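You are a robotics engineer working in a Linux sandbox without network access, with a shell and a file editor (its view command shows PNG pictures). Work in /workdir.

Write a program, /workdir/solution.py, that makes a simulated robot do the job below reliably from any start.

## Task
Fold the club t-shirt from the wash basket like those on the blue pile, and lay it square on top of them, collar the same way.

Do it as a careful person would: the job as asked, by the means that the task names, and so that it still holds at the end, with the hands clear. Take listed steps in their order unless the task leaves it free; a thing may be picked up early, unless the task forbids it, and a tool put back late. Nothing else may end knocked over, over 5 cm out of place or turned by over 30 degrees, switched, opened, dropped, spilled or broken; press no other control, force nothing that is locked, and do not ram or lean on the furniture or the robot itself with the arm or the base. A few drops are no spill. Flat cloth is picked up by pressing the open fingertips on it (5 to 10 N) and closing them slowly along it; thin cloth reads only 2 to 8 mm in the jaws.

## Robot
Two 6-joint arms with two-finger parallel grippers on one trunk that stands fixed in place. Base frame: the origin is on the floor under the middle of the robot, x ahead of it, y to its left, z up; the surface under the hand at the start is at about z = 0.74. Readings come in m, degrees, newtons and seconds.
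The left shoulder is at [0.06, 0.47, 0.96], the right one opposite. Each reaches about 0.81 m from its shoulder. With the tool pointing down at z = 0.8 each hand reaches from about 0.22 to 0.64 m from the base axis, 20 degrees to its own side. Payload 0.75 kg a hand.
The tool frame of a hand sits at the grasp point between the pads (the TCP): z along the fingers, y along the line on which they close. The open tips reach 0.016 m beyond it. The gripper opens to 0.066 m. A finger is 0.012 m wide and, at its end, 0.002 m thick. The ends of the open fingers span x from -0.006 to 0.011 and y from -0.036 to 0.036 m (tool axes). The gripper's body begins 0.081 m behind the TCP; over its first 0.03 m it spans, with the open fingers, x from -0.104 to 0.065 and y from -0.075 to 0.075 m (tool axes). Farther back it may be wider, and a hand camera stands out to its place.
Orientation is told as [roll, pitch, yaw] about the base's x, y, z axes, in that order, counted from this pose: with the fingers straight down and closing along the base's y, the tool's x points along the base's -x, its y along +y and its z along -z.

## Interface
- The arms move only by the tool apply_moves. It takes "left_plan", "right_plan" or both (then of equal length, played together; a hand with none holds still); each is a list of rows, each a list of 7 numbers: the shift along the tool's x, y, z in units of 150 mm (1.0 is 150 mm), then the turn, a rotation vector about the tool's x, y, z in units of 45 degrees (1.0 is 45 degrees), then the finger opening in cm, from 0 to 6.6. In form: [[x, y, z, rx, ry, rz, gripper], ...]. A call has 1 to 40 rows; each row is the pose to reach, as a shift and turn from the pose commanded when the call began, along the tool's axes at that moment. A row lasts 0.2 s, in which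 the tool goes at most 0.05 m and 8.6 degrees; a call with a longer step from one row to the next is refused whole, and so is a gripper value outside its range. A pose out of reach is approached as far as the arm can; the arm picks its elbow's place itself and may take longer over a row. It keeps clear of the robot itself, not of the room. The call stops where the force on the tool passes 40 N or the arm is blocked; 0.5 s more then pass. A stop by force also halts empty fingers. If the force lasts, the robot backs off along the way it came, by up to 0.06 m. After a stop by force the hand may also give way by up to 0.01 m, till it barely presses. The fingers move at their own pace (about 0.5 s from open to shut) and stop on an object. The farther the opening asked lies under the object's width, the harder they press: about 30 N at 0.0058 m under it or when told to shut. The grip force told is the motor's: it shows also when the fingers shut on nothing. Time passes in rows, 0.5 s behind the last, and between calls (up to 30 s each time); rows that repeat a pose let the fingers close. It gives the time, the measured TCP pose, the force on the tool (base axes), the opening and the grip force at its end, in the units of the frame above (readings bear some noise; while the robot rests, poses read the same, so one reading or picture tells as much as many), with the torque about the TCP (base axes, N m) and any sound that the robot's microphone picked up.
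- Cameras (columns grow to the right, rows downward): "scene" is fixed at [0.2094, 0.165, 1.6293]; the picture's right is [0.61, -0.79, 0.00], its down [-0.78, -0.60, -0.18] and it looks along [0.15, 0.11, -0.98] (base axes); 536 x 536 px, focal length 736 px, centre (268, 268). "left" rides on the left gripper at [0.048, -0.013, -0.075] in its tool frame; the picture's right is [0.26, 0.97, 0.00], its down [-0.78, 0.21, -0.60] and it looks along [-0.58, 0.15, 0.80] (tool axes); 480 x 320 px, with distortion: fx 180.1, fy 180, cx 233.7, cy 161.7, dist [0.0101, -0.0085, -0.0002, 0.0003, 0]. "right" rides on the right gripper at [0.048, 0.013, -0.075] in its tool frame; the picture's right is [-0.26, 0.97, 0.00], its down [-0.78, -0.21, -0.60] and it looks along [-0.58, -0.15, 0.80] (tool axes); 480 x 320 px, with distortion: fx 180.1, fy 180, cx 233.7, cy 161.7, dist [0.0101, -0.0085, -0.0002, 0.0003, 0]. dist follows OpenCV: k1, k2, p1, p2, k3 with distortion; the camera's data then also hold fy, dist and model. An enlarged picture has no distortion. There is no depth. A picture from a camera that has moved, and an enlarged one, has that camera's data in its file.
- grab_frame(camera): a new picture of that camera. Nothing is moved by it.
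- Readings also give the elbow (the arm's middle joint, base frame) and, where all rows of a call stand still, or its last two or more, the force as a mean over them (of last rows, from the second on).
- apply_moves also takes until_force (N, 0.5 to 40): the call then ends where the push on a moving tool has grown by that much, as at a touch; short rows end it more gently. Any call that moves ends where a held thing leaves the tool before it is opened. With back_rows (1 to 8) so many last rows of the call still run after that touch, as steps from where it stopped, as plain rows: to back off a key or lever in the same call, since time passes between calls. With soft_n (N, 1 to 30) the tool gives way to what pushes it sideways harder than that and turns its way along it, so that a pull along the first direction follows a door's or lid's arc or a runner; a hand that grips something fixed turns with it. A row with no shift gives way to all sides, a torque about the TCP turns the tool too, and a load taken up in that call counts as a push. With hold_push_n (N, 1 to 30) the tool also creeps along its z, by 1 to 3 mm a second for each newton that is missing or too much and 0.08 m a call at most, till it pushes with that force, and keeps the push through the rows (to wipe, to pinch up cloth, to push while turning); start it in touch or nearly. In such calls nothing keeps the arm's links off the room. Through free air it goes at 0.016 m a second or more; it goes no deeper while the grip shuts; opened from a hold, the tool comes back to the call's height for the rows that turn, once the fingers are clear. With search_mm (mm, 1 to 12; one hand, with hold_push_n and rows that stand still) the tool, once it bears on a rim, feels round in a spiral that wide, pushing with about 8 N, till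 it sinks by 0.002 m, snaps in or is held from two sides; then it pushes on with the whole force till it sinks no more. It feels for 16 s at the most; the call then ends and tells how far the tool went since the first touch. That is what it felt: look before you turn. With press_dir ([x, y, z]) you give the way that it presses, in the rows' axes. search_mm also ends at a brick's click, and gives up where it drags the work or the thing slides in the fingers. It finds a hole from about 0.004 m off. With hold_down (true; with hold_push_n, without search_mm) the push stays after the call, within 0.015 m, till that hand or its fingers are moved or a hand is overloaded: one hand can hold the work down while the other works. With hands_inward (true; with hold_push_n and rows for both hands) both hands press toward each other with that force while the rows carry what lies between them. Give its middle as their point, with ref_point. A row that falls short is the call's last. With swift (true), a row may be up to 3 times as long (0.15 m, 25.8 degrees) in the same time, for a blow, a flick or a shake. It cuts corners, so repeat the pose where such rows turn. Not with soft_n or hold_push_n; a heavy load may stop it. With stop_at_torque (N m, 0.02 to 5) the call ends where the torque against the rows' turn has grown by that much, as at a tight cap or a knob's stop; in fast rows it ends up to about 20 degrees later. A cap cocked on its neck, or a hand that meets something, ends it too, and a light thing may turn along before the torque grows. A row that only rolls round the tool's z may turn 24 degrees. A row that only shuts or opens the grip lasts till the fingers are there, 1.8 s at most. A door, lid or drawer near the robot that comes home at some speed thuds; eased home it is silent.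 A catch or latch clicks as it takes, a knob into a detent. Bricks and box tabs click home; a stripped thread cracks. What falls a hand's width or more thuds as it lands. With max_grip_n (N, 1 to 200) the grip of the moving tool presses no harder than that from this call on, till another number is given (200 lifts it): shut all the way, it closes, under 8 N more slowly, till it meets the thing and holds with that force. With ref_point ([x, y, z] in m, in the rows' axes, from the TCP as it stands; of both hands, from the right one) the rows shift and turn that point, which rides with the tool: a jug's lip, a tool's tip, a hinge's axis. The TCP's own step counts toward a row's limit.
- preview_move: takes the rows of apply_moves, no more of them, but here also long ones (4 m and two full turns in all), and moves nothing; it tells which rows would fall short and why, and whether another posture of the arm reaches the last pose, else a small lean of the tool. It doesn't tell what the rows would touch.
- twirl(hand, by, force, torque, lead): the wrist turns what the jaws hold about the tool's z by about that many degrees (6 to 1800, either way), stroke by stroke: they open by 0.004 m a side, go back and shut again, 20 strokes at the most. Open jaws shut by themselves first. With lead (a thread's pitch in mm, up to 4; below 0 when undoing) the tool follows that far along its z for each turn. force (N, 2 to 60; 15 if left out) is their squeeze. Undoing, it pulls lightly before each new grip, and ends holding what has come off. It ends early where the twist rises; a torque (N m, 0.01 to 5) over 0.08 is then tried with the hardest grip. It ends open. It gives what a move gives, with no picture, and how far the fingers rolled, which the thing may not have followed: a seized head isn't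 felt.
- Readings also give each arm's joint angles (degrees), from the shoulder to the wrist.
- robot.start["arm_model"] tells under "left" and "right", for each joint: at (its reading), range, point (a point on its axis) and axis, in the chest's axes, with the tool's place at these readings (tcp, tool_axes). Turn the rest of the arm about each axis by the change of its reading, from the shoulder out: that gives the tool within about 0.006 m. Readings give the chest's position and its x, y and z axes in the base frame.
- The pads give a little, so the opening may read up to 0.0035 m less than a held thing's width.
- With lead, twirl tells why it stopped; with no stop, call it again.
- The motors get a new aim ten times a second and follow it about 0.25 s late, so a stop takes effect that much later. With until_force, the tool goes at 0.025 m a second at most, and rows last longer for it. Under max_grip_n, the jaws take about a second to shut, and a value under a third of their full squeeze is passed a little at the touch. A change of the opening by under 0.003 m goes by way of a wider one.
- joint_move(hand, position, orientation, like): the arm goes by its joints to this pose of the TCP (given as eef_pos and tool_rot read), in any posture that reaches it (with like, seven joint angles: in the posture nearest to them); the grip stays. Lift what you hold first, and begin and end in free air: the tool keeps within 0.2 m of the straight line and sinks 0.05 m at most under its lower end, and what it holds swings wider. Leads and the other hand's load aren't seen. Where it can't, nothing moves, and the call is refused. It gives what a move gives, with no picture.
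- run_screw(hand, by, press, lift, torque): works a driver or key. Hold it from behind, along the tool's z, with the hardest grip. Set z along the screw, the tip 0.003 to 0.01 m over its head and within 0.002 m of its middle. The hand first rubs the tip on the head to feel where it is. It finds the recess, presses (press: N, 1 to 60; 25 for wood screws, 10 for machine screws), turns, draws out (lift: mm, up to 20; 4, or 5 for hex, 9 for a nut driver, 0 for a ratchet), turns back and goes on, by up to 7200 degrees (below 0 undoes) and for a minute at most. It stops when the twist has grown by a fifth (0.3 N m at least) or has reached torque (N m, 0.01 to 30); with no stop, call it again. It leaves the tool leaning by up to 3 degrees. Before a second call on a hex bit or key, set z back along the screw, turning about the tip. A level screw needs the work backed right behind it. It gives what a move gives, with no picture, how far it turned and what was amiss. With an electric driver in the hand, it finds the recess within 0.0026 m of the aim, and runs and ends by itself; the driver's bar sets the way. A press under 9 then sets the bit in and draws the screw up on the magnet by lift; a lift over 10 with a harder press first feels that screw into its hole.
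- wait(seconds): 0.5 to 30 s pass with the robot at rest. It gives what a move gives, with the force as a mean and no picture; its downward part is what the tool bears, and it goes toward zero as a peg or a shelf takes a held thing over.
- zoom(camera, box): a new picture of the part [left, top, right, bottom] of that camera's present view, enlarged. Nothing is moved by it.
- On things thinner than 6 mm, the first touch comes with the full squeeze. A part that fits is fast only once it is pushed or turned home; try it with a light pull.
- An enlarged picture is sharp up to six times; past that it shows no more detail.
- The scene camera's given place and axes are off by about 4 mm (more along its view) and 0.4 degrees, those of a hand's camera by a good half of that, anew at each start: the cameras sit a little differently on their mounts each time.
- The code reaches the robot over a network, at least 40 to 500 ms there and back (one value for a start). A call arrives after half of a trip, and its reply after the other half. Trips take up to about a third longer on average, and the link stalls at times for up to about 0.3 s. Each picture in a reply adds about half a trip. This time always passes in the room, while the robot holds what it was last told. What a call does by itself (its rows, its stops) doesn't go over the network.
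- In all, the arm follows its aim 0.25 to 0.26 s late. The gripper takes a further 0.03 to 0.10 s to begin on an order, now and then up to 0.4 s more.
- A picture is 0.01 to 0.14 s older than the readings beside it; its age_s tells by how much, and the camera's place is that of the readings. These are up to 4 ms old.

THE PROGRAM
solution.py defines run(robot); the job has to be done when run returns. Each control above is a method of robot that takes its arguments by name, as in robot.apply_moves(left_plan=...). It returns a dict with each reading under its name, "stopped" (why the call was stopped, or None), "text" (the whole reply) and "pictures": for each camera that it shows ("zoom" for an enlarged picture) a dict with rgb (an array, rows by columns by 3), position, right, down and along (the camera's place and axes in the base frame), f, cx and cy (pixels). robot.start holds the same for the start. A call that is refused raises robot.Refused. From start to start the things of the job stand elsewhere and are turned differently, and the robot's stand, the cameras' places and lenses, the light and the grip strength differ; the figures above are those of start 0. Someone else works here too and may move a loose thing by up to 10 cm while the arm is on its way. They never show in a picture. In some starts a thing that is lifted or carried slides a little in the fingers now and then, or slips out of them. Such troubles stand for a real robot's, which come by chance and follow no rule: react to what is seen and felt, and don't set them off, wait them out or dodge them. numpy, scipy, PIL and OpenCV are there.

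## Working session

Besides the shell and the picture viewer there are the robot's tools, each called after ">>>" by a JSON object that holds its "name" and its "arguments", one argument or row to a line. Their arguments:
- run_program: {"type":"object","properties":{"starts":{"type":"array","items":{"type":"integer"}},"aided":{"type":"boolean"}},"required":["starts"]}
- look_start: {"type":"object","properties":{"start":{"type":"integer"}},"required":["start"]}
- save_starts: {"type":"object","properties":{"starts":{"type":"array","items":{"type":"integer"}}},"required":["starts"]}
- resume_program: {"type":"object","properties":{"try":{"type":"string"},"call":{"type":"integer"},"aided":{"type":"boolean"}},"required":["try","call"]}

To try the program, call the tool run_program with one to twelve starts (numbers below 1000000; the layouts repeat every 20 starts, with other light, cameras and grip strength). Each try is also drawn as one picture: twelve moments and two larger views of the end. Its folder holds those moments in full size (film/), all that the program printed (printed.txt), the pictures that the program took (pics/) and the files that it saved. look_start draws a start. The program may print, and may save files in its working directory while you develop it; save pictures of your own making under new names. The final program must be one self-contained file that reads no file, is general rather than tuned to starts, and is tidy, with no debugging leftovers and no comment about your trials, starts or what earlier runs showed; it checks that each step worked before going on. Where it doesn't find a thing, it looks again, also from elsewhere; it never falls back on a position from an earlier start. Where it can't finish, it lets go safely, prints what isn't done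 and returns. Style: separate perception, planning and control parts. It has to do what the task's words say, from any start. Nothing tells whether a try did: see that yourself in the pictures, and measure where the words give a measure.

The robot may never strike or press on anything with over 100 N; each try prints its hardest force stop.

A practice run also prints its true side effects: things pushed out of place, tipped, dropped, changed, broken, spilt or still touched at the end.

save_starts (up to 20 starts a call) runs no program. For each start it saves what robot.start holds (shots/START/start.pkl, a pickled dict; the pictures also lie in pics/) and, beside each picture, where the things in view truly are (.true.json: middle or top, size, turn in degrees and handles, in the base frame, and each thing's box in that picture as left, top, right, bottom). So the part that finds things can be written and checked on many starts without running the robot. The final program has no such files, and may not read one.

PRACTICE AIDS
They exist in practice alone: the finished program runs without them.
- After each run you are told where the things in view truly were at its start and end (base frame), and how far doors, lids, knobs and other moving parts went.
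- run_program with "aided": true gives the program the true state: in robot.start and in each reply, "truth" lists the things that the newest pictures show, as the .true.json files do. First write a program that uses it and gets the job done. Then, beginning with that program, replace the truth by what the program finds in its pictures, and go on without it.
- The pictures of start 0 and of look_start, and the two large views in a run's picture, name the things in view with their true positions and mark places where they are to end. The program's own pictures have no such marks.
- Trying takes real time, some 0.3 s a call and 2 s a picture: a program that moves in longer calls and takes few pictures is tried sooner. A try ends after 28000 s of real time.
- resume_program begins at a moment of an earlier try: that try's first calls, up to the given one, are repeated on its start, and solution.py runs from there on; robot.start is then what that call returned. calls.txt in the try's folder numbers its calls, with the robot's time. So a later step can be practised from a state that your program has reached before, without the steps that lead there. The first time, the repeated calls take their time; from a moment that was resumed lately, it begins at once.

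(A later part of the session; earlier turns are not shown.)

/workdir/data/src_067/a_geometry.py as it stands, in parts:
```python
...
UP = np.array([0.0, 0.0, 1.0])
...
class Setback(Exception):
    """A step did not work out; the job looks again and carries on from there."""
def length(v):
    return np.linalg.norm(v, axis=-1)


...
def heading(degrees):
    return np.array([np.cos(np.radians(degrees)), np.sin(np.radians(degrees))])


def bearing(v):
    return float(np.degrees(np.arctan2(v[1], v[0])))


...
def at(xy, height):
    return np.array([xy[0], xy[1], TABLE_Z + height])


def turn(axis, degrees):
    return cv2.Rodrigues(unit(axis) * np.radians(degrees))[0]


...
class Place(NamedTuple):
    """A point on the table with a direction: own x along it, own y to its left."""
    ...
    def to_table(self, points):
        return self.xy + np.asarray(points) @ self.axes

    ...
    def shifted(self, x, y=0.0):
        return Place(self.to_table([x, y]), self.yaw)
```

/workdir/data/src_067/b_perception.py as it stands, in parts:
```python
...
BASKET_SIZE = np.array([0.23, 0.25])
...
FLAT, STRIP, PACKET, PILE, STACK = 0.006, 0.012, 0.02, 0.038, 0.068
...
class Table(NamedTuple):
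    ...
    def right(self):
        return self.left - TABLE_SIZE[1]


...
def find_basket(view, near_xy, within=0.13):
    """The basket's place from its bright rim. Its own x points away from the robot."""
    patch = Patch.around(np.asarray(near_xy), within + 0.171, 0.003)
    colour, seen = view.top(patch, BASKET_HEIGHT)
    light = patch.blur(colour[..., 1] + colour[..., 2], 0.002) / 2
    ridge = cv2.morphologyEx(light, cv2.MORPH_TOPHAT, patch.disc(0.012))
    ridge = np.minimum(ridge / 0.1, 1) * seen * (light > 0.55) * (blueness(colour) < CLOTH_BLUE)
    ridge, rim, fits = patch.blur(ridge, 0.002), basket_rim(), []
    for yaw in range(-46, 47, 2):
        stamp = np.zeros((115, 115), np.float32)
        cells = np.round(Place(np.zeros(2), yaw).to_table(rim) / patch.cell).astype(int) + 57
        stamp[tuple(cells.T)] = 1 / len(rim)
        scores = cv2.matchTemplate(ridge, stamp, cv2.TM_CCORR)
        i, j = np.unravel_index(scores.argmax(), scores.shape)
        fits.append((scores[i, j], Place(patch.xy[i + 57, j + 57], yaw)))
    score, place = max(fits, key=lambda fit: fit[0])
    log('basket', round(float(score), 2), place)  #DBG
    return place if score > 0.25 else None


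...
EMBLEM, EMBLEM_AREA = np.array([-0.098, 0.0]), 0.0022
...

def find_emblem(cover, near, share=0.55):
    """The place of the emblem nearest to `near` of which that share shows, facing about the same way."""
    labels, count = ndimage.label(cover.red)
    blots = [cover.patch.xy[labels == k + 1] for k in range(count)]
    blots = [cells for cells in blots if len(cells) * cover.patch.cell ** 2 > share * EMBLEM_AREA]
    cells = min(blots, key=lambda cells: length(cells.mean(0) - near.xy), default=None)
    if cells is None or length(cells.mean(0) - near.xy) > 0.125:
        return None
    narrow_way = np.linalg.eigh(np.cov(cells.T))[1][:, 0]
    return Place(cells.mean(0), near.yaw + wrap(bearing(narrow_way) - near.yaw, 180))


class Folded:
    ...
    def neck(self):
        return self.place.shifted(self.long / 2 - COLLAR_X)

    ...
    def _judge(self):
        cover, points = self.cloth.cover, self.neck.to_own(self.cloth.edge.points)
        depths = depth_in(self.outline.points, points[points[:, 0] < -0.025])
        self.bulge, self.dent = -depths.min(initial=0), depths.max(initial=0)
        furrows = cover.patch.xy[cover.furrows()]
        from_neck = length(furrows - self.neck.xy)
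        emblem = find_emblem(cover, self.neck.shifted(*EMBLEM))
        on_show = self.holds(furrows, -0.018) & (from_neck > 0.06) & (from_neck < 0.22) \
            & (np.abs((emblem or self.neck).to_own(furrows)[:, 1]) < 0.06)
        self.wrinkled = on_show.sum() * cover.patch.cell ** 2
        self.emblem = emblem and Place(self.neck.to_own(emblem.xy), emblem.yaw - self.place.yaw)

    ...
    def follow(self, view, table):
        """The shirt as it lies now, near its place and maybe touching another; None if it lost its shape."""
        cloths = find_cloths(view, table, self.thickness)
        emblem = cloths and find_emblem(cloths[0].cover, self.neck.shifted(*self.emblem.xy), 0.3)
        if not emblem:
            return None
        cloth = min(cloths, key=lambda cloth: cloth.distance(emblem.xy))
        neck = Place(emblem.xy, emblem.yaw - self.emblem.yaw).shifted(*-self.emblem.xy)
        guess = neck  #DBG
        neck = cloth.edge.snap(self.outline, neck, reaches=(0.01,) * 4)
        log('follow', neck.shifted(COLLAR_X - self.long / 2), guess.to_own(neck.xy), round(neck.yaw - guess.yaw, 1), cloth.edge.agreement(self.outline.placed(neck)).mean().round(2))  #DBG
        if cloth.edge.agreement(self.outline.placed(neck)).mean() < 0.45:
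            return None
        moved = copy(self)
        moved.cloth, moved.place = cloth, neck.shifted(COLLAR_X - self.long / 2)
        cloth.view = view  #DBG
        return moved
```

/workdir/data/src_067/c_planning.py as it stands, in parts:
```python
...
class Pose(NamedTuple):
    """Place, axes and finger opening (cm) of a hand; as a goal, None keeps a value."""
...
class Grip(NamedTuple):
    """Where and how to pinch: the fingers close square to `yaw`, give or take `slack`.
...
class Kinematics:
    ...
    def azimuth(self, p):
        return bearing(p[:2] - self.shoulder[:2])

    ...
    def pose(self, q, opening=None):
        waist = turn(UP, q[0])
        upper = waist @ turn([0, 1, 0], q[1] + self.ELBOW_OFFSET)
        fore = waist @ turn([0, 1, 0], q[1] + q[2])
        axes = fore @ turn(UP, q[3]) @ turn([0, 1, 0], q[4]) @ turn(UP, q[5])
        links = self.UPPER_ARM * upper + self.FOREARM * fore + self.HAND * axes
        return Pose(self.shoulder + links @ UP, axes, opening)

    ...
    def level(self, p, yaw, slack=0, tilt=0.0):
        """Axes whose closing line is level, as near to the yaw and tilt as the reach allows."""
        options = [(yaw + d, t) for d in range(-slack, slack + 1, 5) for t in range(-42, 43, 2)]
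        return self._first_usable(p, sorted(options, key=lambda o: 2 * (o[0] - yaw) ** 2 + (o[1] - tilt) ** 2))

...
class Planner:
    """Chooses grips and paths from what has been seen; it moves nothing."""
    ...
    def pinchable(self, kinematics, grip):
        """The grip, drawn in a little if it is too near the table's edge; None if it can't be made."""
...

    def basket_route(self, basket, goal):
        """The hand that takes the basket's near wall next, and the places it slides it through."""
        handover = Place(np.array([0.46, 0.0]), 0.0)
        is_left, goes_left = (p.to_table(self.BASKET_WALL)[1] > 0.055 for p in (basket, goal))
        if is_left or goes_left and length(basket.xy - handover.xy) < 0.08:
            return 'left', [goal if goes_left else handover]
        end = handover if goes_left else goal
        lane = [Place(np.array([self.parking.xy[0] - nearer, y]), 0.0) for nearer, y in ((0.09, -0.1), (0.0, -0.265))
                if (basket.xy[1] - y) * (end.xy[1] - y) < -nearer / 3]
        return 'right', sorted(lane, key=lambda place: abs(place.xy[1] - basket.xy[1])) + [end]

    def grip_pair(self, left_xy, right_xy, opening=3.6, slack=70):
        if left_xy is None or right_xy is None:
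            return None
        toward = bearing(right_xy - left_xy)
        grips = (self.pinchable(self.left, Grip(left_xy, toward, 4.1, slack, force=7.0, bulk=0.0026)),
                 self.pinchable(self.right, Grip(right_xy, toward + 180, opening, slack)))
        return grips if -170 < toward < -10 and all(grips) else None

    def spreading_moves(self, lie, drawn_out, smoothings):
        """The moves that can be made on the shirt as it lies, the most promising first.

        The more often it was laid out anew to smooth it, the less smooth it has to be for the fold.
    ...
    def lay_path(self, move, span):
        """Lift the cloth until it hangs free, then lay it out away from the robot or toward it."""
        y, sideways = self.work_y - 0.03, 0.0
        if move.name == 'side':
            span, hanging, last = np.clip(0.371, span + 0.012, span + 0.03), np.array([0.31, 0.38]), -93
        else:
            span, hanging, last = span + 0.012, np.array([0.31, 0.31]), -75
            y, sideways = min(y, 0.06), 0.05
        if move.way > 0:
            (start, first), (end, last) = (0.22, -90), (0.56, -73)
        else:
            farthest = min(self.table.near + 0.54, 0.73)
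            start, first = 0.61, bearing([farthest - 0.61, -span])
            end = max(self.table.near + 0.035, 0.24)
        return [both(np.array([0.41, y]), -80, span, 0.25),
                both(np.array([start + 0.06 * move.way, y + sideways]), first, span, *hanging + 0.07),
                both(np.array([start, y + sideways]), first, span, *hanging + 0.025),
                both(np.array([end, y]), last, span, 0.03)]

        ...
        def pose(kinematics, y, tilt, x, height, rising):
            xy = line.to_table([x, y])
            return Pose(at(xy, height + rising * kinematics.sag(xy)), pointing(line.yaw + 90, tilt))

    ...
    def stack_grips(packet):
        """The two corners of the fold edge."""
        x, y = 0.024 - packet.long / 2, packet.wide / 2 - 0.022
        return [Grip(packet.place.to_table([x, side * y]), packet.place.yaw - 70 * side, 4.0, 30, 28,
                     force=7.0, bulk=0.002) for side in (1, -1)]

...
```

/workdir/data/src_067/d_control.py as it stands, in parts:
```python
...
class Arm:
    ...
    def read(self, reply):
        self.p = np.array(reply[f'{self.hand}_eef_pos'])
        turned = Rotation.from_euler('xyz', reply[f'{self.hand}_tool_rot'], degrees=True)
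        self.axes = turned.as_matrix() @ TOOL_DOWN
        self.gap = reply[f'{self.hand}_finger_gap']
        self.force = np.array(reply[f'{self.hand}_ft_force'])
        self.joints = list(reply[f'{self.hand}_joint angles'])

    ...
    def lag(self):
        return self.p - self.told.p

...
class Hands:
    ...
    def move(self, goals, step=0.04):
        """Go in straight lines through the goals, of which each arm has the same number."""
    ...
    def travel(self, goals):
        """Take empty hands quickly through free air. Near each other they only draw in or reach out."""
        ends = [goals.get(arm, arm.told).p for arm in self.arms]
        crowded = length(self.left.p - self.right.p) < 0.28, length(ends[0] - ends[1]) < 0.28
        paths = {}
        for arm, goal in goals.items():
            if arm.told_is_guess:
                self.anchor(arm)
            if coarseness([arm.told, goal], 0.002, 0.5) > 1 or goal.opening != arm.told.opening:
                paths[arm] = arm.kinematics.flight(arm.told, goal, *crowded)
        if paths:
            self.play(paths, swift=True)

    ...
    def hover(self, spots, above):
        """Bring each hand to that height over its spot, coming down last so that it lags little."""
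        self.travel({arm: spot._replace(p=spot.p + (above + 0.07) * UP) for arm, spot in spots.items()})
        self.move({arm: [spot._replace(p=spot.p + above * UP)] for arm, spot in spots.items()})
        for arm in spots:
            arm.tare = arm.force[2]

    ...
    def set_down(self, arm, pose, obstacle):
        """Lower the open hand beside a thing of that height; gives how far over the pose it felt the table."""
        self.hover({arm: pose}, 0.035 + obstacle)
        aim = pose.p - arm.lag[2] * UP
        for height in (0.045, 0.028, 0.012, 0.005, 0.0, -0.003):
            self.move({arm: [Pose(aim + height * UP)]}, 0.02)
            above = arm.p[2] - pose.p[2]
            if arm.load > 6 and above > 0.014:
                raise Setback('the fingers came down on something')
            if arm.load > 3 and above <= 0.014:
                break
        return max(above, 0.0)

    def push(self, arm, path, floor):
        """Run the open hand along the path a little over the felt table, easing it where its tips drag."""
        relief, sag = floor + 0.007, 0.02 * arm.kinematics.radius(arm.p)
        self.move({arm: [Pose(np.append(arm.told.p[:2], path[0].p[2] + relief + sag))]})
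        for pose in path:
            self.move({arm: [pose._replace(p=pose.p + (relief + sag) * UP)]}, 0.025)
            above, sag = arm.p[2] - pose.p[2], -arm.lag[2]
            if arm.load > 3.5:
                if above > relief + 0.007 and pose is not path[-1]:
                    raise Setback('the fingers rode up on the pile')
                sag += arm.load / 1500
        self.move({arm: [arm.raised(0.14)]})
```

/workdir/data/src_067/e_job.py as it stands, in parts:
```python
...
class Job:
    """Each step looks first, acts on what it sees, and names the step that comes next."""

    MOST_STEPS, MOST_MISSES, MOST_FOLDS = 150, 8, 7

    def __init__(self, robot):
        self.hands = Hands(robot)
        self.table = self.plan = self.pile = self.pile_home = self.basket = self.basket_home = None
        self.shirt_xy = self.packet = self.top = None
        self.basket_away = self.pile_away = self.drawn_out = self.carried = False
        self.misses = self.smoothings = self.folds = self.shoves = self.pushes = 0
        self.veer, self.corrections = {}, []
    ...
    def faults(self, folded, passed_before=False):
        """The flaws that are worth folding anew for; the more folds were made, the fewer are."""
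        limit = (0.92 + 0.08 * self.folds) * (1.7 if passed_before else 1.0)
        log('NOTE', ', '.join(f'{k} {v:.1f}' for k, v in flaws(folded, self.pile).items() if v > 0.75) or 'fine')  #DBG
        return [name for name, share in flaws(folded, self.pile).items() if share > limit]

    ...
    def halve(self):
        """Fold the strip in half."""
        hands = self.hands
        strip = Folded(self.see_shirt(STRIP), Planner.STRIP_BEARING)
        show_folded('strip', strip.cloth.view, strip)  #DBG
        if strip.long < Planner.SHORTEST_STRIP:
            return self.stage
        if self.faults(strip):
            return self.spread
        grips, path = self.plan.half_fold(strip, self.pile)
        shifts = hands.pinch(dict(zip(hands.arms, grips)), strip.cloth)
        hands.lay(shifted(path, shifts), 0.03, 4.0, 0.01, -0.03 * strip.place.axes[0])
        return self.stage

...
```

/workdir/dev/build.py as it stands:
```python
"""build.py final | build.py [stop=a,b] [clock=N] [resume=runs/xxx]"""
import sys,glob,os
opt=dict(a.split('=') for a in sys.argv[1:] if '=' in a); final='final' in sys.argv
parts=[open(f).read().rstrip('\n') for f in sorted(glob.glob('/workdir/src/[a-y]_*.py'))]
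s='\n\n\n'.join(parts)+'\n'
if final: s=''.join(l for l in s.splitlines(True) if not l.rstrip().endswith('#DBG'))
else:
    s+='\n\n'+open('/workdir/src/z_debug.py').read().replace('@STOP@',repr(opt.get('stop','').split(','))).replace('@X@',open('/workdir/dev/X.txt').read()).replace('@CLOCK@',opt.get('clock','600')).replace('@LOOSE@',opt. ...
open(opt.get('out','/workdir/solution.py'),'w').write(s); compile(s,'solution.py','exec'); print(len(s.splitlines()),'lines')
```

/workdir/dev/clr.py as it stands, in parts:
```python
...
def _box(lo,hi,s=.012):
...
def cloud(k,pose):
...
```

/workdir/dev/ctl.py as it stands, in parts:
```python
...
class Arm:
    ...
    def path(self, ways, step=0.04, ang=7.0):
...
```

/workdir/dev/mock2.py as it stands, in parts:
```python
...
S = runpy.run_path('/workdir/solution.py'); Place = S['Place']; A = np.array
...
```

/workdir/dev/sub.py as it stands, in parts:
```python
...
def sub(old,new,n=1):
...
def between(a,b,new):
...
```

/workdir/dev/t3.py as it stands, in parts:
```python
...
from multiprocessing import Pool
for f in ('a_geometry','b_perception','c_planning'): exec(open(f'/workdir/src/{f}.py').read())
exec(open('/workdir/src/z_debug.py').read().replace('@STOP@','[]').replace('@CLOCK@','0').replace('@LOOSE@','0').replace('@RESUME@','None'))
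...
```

```bash
cd /workdir/dev && cat sub.py && cat > /tmp/p.py <<'E'
exec(open('sub.py').read())
# hover: stand off
sub('d_control', '''        """Bring each hand to that height over its spot, coming down last so that it lags little."""
        self.travel({arm: spot._replace(p=spot.p + (above + 0.07) * UP) for arm, spot in spots.items()})
''', '''        """Bring each hand to that height over its spot.

        It comes down last so that it lags little, and two hands close in on each other only slowly.
        """
        ends = [spot.p for spot in spots.values()]
        short = 0.07 if 0 < length(ends[0] - ends[-1]) < 0.32 else 0.0
        self.travel({arm: spot._replace(p=spot.p + [*-short * heading(arm.kinematics.azimuth(spot.p)), above + 0.07])
                     for arm, spot in spots.items()})
''')
sub('d_control', '''        crowded = length(self.left.p - self.right.p) < 0.28, length(ends[0] - ends[1]) < 0.28
''', '''        crowded = length(self.left.p - self.right.p) < 0.28, length(ends[0] - ends[1]) < 0.32
''')
sub('d_control', '''        aim = pose.p - arm.lag[2] * UP
        for height in (0.045, 0.028, 0.012, 0.005, 0.0, -0.003):
            self.move({arm: [Pose(aim + height * UP)]}, 0.02)
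            above = arm.p[2] - pose.p[2]
''', '''        sag = -arm.lag[2]
        for height in (0.045, 0.028, 0.012, 0.005, 0.0, -0.003, -0.006):
            self.move({arm: [Pose(pose.p + (height + sag) * UP)]}, 0.02)
            above = arm.p[2] - pose.p[2]
            sag = -arm.lag[2] if height > 0.04 else sag
''')
sub('d_control', '''        return max(above, 0.0)
''', '''        return max(above, -0.004)
''')
sub('d_control', '''        relief, sag = floor + 0.007, 0.02''', '''        relief, sag = floor + 0.0045, 0.02''')
sub('d_control', '''            if arm.load > 3.5:
                if above > relief + 0.007 and pose is not path[-1]:
                    raise Setback('the fingers rode up on the pile')
                sag += arm.load / 1500
''', '''            if arm.load > 3.5 and above < relief + 0.002:
                sag += arm.load / 1500
            elif arm.load > 4.5 and above > relief + 0.007 and pose is not path[-1]:
                raise Setback('the fingers rode up on the pile')
''')
sub('c_planning', '''packet.place.yaw - 70 * side, 4.0, 30, 28,''', '''packet.place.yaw - 70 * side, 4.0, 30, 32,''')
sub('c_planning', '''        toward = bearing(right_xy - left_xy)
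        grips = (self.pinchable(self.left, Grip(left_xy, toward, 4.1, slack, force=7.0, bulk=0.0026)),
                 self.pinchable(self.right, Grip(right_xy, toward + 180, opening, slack)))
        return grips if -170 < toward < -10 and all(grips) else None
''', '''        toward, span = bearing(right_xy - left_xy), length(right_xy - left_xy)
        tilt = max(300 * (0.27 - span), 0)
        grips = (self.pinchable(self.left, Grip(left_xy, toward, 4.1, slack, tilt, force=7.0, bulk=0.0026)),
                 self.pinchable(self.right, Grip(right_xy, toward + 180, opening, slack, tilt)))
        return grips if -170 < toward < -10 and span > 0.19 and all(grips) else None
''')
sub('c_planning', '''    def grip_pair(self, left_xy, right_xy, opening=3.6, slack=70):
''', '''    def grip_pair(self, left_xy, right_xy, opening=3.6, slack=70):
        """Grips for both hands, which lean apart where they are close; None if they can't be made."""
''')
sub('c_planning', '''            start, first = 0.61, bearing([farthest - 0.61, -span])
            end = max(self.table.near + 0.035, 0.24)
''', '''            start, first = 0.61, bearing([farthest - 0.61, -span])
            end = max(self.table.near + 0.035, 0.26)
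''')
sub('b_perception', '''        emblem = find_emblem(cover, self.neck.shifted(*EMBLEM))
''', '''        emblem = find_emblem(cover, self.neck.shifted(*EMBLEM), 0.3 if self.thickness == PACKET else 0.55)
''')
sub('b_perception', 'def find_emblem(cover, near, share=0.55):', 'def find_emblem(cover, near, share):')
sub('b_perception', 'self.neck.shifted(*self.emblem.xy), 0.3)', 'self.neck.shifted(*self.emblem.xy), 0.25)')
sub('b_perception', '    for yaw in range(-46, 47, 2):', '    for yaw in range(-90, 90, 2):')
sub('b_perception', '        fits.append((scores[i, j], Place(', '        fits.append((scores[i, j] * (1 - abs(yaw) / 600), Place(')
sub('b_perception', 'return place if score > 0.25 else None', 'return place if score > 0.2 else None')
sub('e_job', '''        if self.faults(strip):
''', '''        if self.faults(strip) or self.misses > 2:
''')
sub('e_job', '150, 8, 7', '90, 8, 7')
E
python3 -c "exec(open('/tmp/p.py').read())"; cd ..; grep -n "BASKET_WALL" src/*.py; cat dev/ld.py; sed -n 1,200p dev/mock2.py
```

```text
import glob
def sub(old,new,n=1):
    hits=[(f,open(f).read()) for f in glob.glob('/workdir/src/*.py')]; hits=[(f,s) for f,s in hits if old in s]
    assert sum(s.count(old) for f,s in hits)==n,(old[:70],[(f,s.count(old)) for f,s in hits])
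    for f,s in hits: open(f,'w').write(s.replace(old,new))
def between(a,b,new):
    hits=[(f,open(f).read()) for f in glob.glob('/workdir/src/*.py')]; hits=[(f,s) for f,s in hits if a in s]
    assert len(hits)==1 and hits[0][1].count(a)==1,(a,len(hits))
    f,s=hits[0]; i=s.index(a); j=s.index(b,i+1) if b else len(s); open(f,'w').write(s[:i]+new+s[j:])
src/c_planning.py:233:    BASKET_WALL = (-BASKET_SIZE[0] / 2 + 0.002, 0.0)
src/c_planning.py:254:        is_left, goes_left = (p.to_table(self.BASKET_WALL)[1] > 0.055 for p in (basket, goal))
src/e_job.py:205:        wall = at(self.basket.to_table(Planner.BASKET_WALL), 0.042)
src/e_job.py:218:        poses = [Pose(at(place.to_table(Planner.BASKET_WALL), 0.05) - lag,
src/e_job.py:223:            self.basket = Place(arm.p[:2], route[-1].yaw).shifted(-Planner.BASKET_WALL[0])
import sys,os,pickle,glob; sys.path.insert(0,'/workdir'); os.makedirs('/tmp/w',exist_ok=True); os.chdir('/tmp/w')
from solution import *
def load(f):
    d=pickle.load(open(f,'rb')); v=View.__new__(View); v.__dict__.update(d['view']); v.colour=np.float32(v.colour)
    return v,Table(d['table']['near'],d['table']['left']),d['truth']
"""Offline dry run of solution.py with a scripted cloth and a flat renderer: mock2.py layout..."""
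import sys, os, pickle, json, runpy, glob, traceback
sys.path.insert(0, '/workdir/dev')
from kin import *
S = runpy.run_path('/workdir/solution.py'); Place = S['Place']; A = np.array
TABS={0:(.23,.39),1:(.18,.34),2:(.23,.09),3:(.18,.14),4:(.18,.19),5:(.18,.24),6:(.23,.14),7:(.23,.09),8:(.18,.34),9:(.18,.24),10:(.23,.29),11:(.18,.14),12:(.23,.09),13:(.23,.14),14:(.18,.19),15:(.23,.09),16:(.18,.34),17:(.18,.34),18:(.23,.09),19:(.23,.29)}
class Mock:
    class Refused(Exception): pass
    def __init__(s, n):
        s.start = pickle.load(open(f'/workdir/shots/{n}/start.pkl', 'rb')); s.near, s.end = TABS[n]
        b = [t for t in json.load(open(f'/workdir/shots/{n}/pics/000_scene.true.json'))['things'] if 'wash' in t['name']][0]
        s.basket = Place(A(b['centre'][:2]), b['yaw'] + 90); s.home = s.basket
        s.c = {h: [A(s.start[h + '_eef_pos']) + [0, 0, .006], TOOL_DOWN.copy(), 6.6] for h in ('left', 'right')}; s.t = 0; s.k = 0; s.onb = {}
        dy = min(s.end - .03, .12) - .06; sh = S['SHIRT_CORNERS']; fo = S['folded_outline']
        s.pile = Place(A([s.near + .203 + .1, s.end - .98]), 1); s.veer = float(os.environ.get('VEER', -5)); s.slip = 0; s.pile0 = s.pile; s.bad = int(os.environ.get('BAD', 0))
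        s.states = [None, (A([(0.4,-.05),(.28,-.1),(.33,-.25),(.39,-.33),(.55,-.27)]), Place(A([0,dy]),0), 0), (A([(.35,.02),(.33,-.2),(.4,-.46),(.52,-.43),(.46,-.2)]), Place(A([0,dy]),0), 0),
            (A([p for p in sh if p[0] > -.2 or p[1] > 0]), Place(A([.583, -.307+dy]), -21), 1), (sh, Place(A([.56, -.396+dy]), -69), 1),
            (fo(.435, .18).points, Place(A([.335, -.375]), -102), 1), None, (fo(.253, .185).points, Place(A([.37, -.2]), -100), 1), (fo(.232, .185).points, s.pile.shifted(0, .04 * s.bad), 1)]
    def reply(s):
        r = dict(s.start); r['clock'] = s.t; r['text'] = ''
        for h, (p, R, g) in s.c.items():
            r[h + '_eef_pos'] = p; r[h + '_tool_rot'] = to_rpy(R); r[h + '_finger_gap'] = max(g / 100, 0.007); r[h + '_ft_force'] = [0, 0, max(0, 2200 * (.759 + .012 * (s.k == 7 and abs(s.states[7][1].to_own(p[:2]) + [.11, 0]).max() < .12) + .054 * (s.k == 8 and abs(s.pile.to_own(p[:2])[1]) < .09) - p[2]))]
        return r
    def apply_moves(s, left_plan=None, right_plan=None, swift=False, **kw):
        adv = False; trk = {h: [s.c[h][:2]] for h in s.c}
        for h, pl in (('left', left_plan), ('right', right_plan)):
            if pl is None: continue
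            assert len(pl) <= 40
            p0, R0, g = s.c[h]; a = A([[0] * 7] + pl); k = 3 if swift else 1
            assert np.linalg.norm(np.diff(a[:, :3], axis=0), axis=1).max() * .15 <= .05 * k, 'step'
            rs = Rot.from_rotvec(a[:, 3:6] * 45, degrees=True)
            assert np.degrees((rs[:-1].inv() * rs[1:]).magnitude()).max() <= 8.6 * k, 'turn'
            for i in range(1, len(a)):
                p, R, g = s.c[h]; q, Q, o = p0 + R0 @ a[i, :3] * .15, R0 @ rs[i].as_matrix(), a[i, 6]; assert 0 <= o <= 6.6
                assert margin(ik(h, q, Q)) > 0, ('reach', h, q)
                d = np.degrees(np.arctan2(Q[1, 1], Q[0, 1]) - np.arctan2(R[1, 1], R[0, 1]))
                carry = lambda P: Place(Place(q[:2], d).to_table(P.xy - p[:2]), S['wrap'](P.yaw + d))
                if g > 0 and o == 0: s.onb[h] = p[2] > .77 and np.linalg.norm(s.basket.to_table([-.115, 0]) - q[:2]) < .03
                if g == 0 and s.onb.get(h): s.basket = carry(s.basket)
                if g == 0 and o > 0 and not s.onb.get(h): adv = True
                if g == o == 6.6 and p[2] < .78:
                    own = s.states[7][1].to_own(p[:2])
                    if s.k == 7 and -.23 < own[0] < 0 and abs(own[1]) < .09: s.states[7] = (s.states[7][0], carry(s.states[7][1]), 1)
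                    own = s.pile.shifted(-.1015).to_own(q[:2]); yaw = S['wrap'](np.degrees(np.arctan2(Q[1, 1], Q[0, 1])) + s.veer, 180)
                    if abs(own[0]) < .06 and .04 < abs(own[1]) < .091:
                        c = s.pile.shifted(-.1015); c = Place(c.xy, yaw); own = c.to_own(q[:2]); s.pile = c.shifted(.1015, own[1] - .091 * np.sign(own[1])); s.slip = max(s.slip, abs(own[0]))
                        s.states[8] = (s.states[8][0], s.pile.shifted(0, .04 * s.bad), 1)
                s.c[h] = [q, Q, o]; trk[h].append((q, Q))
            n = len(pl)
        HP = A([[0, y, z] for y in (-.03, .03) for z in (.01, -.04)] + [[x, y, z] for x, y in ((0, .07), (0, -.07), (-.1, 0), (-.05, 0), (.065, 0), (0, 0), (.03, .04), (.03, -.04), (-.03, .04), (-.03, -.04)) for z in (-.085, -.11)] + [[x, y, z] for x in (-.03, .03) for y in (-.03, .03) for z in (-.15, -.2)])
        for i in range(n + 1):
            P = [t[min(i, len(t) - 1)] for t in trk.values()]; a, b = [p + HP @ R.T for p, R in P]; d = np.linalg.norm(a[:, None] - b, axis=-1).min()
            if d < .055: print(f'  close {d:.3f} t {s.t:.0f} row {i} swift {swift}', P[0][0].round(2), P[1][0].round(2)); break
        s.k += adv; s.k += s.k == 6
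        if s.k == 9: s.k = 1; s.states[1] = (.1 * A([S['heading'](a) for a in range(0, 360, 60)]), Place(A([.64, -.18]), 0), 0); s.bad = 0; s.states[7] = (s.states[7][0], Place(A([.37, -.2]), -100), 1); s.states[8] = (s.states[8][0], s.pile, 1)
        s.t += .2 * n + .7
        return s.reply()
    def render(s, c, W, H):
        u, v = np.meshgrid(np.arange(W) + .5, np.arange(H) + .5)
        d = (u - c['cx'])[..., None] / c['f'] * c['right'] + (v - c['cy'])[..., None] / c['f'] * c['down'] + c['along']
        im = np.zeros((H, W, 3), np.uint8); im[:] = 50
        def paint(poly, h, col, w=0):
            xy = c['position'][:2] + d[..., :2] * ((.74 + h - c['position'][2]) / np.minimum(d[..., 2:], -1e-3))
            m = np.zeros((2200, 1200), np.uint8); P = np.int32((A(poly) + [0, 1.4]) * 1000)
            cv2.polylines(m, [P], True, 255, w) if w else cv2.fillPoly(m, [P], 255)
            im[cv2.remap(m, np.float32(((xy + [0, 1.4]) * 1000).clip(-9e3, 9e3)), None, 0) > 0] = col
        paint([(s.near, s.end), (s.near + .604, s.end), (s.near + .604, s.end - 1.2), (s.near, s.end - 1.2)], 0, (205, 195, 165))
        paint(s.basket.to_table(S['basket_rim']()), .06, (160, 150, 130)); paint(s.basket.to_table(S['basket_rim']()), .06, (235, 225, 200), 9)
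        circ = A([S['heading'](a) for a in range(0, 360, 20)])
        def shirt(poly, P, logo, h):
            paint(P.to_table(poly), 0.003, (60, 90, 125)); paint(P.to_table(poly), h, (60, 90, 125))
            if logo: paint(P.to_table(S['EMBLEM'] + .036 * circ), h, (220, 210, 180)); paint(P.to_table(S['EMBLEM'] + [.014, .05] * circ), h, (200, 50, 45))
        shirt(S['folded_outline'](.229, .189).points, s.pile, 1, .04)
        shirt(*(s.states[s.k] or (.08 * circ, s.basket, 0)), (.06, .02, .02, .005, .005, .012, .012, .02, .06)[s.k])
        return dict(c, rgb=cv2.GaussianBlur(im, (0, 0), .8))
    def cam(s, camera):
        if camera == 'scene': return {k: v for k, v in s.start['pictures']['scene'].items()}, 536, 536
        p, R, g = s.c[camera]; y = 1 if camera == 'right' else -1
        return dict(position=p + R @ [.048, .013 * y, -.075], right=R @ [-.256 * y, .967, 0], down=R @ [-.776, -.206 * y, -.596], along=R @ [-.576, -.153 * y, .803], f=180, cx=233.7, cy=161.7), 480, 320
    def grab_frame(s, camera): return dict(s.reply(), pictures={camera: s.render(*s.cam(camera))})
    def zoom(s, camera, box):
        c, W, H = s.cam(camera); assert 0 <= box[0] < box[2] <= W and 0 <= box[1] < box[3] <= H; k = W / (box[2] - box[0])
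        return dict(s.reply(), pictures={'zoom': s.render(dict(c, f=c['f'] * k, cx=(c['cx'] - box[0]) * k, cy=(c['cy'] - box[1]) * k), W, H)})
    def joint_move(s, hand, position, orientation, like):
        s.c[hand][:2] = A(position), Rot.from_euler('xyz', orientation, degrees=True).as_matrix() @ TOOL_DOWN; return s.reply()
    def wait(s, **k): return s.reply()
for n in sys.argv[1:]:
    d = f'/tmp/mock{n}'; os.makedirs(d, exist_ok=True); os.chdir(d); [os.remove(f) for f in glob.glob('*')]
    m = Mock(int(n))
    try: runpy.run_path('/workdir/solution.py')['run'](m); print(n, 'state', m.k, 'time', round(m.t), 'basket', (m.basket.xy - m.home.xy).round(3), 'pile', (m.pile.xy - m.pile0.xy).round(3), round(m.pile.yaw), 'slip', round(m.slip, 3))
    except Exception: print(n, traceback.format_exc()[-900:])Traceback (most recent call last):
  File "<string>", line 1, in <module>
    exec(open('/tmp/p.py').read())
    ~~~~^^^^^^^^^^^^^^^^^^^^^^^^^^
  File "<string>", line 3, in <module>
  File "<string>", line 4, in sub
AssertionError: ('d_control', [])
```

```bash
cd /workdir/dev && sed -i -E "s/^sub\('[a-e]_[a-z]+', /sub(/" /tmp/p.py && cat >> /tmp/p.py <<'E'
between('    def basket_route(self', '    def grip_pair(', '''    def basket_route(self, basket, goal):
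        """The hand that takes the basket's near wall next, and the places it slides that wall through.

        A basket that stands crosswise is first turned back where there is room.
        """
        def wall(place, quarters=0):
            return Place(place.xy, place.yaw - 90 * quarters).shifted(0.002 - BASKET_SIZE[quarters % 2] / 2)

        if abs(basket.yaw) > 50:
            way, room = int(np.sign(basket.yaw)), np.array([self.parking.xy[0] - 0.06, -0.3])
            return 'right', [wall(place, way) for place in (basket, Place(room, basket.yaw), Place(room, 20 * way))]
        handover = Place(np.array([0.46, 0.0]), 0.0)
        is_left, goes_left = (wall(place).xy[1] > 0.055 for place in (basket, goal))
        if is_left or goes_left and length(basket.xy - handover.xy) < 0.08:
            return 'left', [wall(basket), wall(goal if goes_left else handover)]
        end = handover if goes_left else goal
        lane = [Place(np.array([self.parking.xy[0] - nearer, y]), 0.0) for nearer, y in ((0.09, -0.1), (0.0, -0.265))
                if (basket.xy[1] - y) * (end.xy[1] - y) < -nearer / 3]
        lane.sort(key=lambda place: abs(place.xy[1] - basket.xy[1]))
        return 'right', [wall(place) for place in (basket, *lane, end)]

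''')
sub('''    BASKET_WALL = (-BASKET_SIZE[0] / 2 + 0.002, 0.0)
''', '')
sub('''        wall = at(self.basket.to_table(Planner.BASKET_WALL), 0.042)
        axes = arm.kinematics.level(wall, self.basket.yaw + (90''', '''        wall = at(route[0].xy, 0.042)
        axes = arm.kinematics.level(wall, route[0].yaw + (90''')
sub('''        poses = [Pose(at(place.to_table(Planner.BASKET_WALL), 0.05) - lag,
                      turn(UP, place.yaw - self.basket.yaw) @ axes) for place in [self.basket] + route]
''', '''        poses = [Pose(at(place.xy, 0.05) - lag, turn(UP, place.yaw - route[0].yaw) @ axes) for place in route]
''')
sub('.shifted(-Planner.BASKET_WALL[0])', '.shifted(BASKET_SIZE[0] / 2)')
E
python3 -c "exec(open('/tmp/p.py').read())"; cd ..; python3 dev/build.py clock=900
python3 - <<'E'
s=open('/workdir/dev/mock2.py').read()
i=s.index("        HP = A("); j=s.index("        s.k += adv")
s=s[:i]+'''        best = (999,)
        for i in range(n + 1):
            P = [S['Pose'](*t[min(i, len(t) - 1)]) for t in trk.values()]
            if np.linalg.norm(P[0].p - P[1].p) < .4: best = min(best, S['gap'](*P) + (i, n, str(P[0].p.round(2)), str(P[1].p.round(2))))
        if best[0] < (110 if swift else 50): print(f'  close t {s.t:.0f} swift {swift}', best)
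'''+s[j:]
s=s.replace("TABS={","exec(open('/workdir/dev/clr.py').read(), S)\nTABS={",1)
s=s.replace("        s.t += .2 * n + .7\n","        s.t += .2 * n + .7\n        if s.k == 7 and os.environ.get('TURN') and not hasattr(s, 'turned'): s.turned = 1; s.basket = Place(s.basket.xy + [-.02, -.1], float(os.environ['TURN']))\n")
open('/workdir/dev/mock2.py','w').write(s)
E
(TURN=56 python3 -W ignore dev/mock2.py 12 0 > /tmp/a.txt &  TURN=-60 python3 -W ignore dev/mock2.py 3 10 > /tmp/b.txt; wait); cat /tmp/a.txt /tmp/b.txt
```

```text
2074 lines
  close t 81 swift True (68, 'motor', 'rail', 10, 14, '[0.33 0.02 0.9 ]', '[ 0.48 -0.09  1.09]')
  close t 125 swift True (81, 'block', 'cam', 11, 11, '[ 0.29 -0.05  0.87]', '[ 0.4  -0.19  0.87]')
  close t 139 swift True (71, 'block', 'cam', 0, 10, '[0.34 0.08 0.91]', '[0.51 0.04 0.91]')
  close t 275 swift False (48, 'block', 'block', 9, 9, '[0.26 0.02 0.82]', '[ 0.26 -0.14  0.82]')
  close t 278 swift False (48, 'block', 'block', 0, 5, '[0.26 0.02 0.82]', '[ 0.26 -0.14  0.82]')
  close t 279 swift True (62, 'block', 'block', 1, 12, '[0.24 0.06 0.99]', '[ 0.26 -0.14  0.99]')
return_basket: the basket is not in sight
return_basket: the basket is not in sight
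return_basket: the basket is not in sight
return_basket: the basket is not in sight
return_basket: the basket is not in sight
return_basket: the basket is not in sight
return_basket: the basket is not in sight
return_basket: the basket is not in sight
return_basket: the basket is not in sight
12 state 1 time 453 basket [ 0.254 -0.619] pile [ 0.001 -0.004] 1 slip 0.017
  close t 92 swift True (61, 'block', 'block', 14, 15, '[0.27 0.03 0.87]', '[ 0.57 -0.1   0.92]')
  close t 135 swift True (77, 'block', 'cam', 11, 11, '[ 0.29 -0.06  0.87]', '[ 0.4  -0.19  0.87]')
  close t 149 swift True (71, 'block', 'cam', 0, 10, '[0.34 0.07 0.91]', '[0.51 0.04 0.91]')
  close t 236 swift False (48, 'block', 'block', 9, 9, '[0.27 0.02 0.82]', '[ 0.27 -0.14  0.82]')
  close t 238 swift False (48, 'block', 'block', 0, 5, '[0.27 0.02 0.82]', '[ 0.27 -0.14  0.82]')
  close t 240 swift True (64, 'block', 'block', 1, 13, '[0.24 0.06 0.99]', '[ 0.26 -0.15  0.99]')
return_basket: the basket is not in sight
return_basket: the basket is not in sight
return_basket: the basket is not in sight
return_basket: the basket is not in sight
return_basket: the basket is not in sight
return_basket: the basket is not in sight
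return_basket: the basket is not in sight
return_basket: the basket is not in sight
return_basket: the basket is not in sight
0 state 1 time 389 basket [ 0.257 -0.97 ] pile [-0.003  0.026] 2 slip 0.016
  close t 80 swift True (62, 'block', 'block', 14, 15, '[0.27 0.02 0.87]', '[ 0.57 -0.11  0.92]')
  close t 123 swift True (81, 'block', 'cam', 11, 11, '[ 0.29 -0.05  0.87]', '[ 0.4  -0.19  0.87]')
  close t 137 swift True (71, 'block', 'cam', 0, 10, '[0.34 0.08 0.91]', '[0.51 0.04 0.91]')
  close t 255 swift True (65, 'block', 'block', 1, 13, '[0.24 0.06 0.99]', '[ 0.26 -0.14  0.99]')
return_basket: the basket is not in sight
return_basket: the basket is not in sight
return_basket: the basket is not in sight
return_basket: the basket is not in sight
return_basket: the basket is not in sight
return_basket: the basket is not in sight
return_basket: the basket is not in sight
return_basket: the basket is not in sight
return_basket: the basket is not in sight
3 state 2 time 452 basket [ 0.198 -0.651] pile [-0.     0.021] 0 slip 0.016
  close t 90 swift True (61, 'block', 'block', 14, 15, '[0.27 0.03 0.87]', '[ 0.57 -0.1   0.92]')
  close t 134 swift True (81, 'block', 'cam', 11, 11, '[ 0.29 -0.06  0.87]', '[ 0.4  -0.19  0.87]')
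  close t 148 swift True (71, 'block', 'cam', 0, 10, '[0.34 0.07 0.91]', '[0.51 0.04 0.91]')
  close t 260 swift False (48, 'block', 'block', 2, 5, '[0.25 0.02 0.82]', '[ 0.25 -0.14  0.82]')
  close t 262 swift True (63, 'block', 'block', 1, 13, '[0.24 0.06 0.99]', '[ 0.26 -0.14  0.99]')
return_basket: the basket is not in sight
return_basket: the basket is not in sight
return_basket: the basket is not in sight
return_basket: the basket is not in sight
return_basket: the basket is not in sight
return_basket: the basket is not in sight
return_basket: the basket is not in sight
return_basket: the basket is not in sight
return_basket: the basket is not in sight
10 state 2 time 438 basket [ 0.222 -0.858] pile [-0.003  0.016] -1 slip 0.013
```

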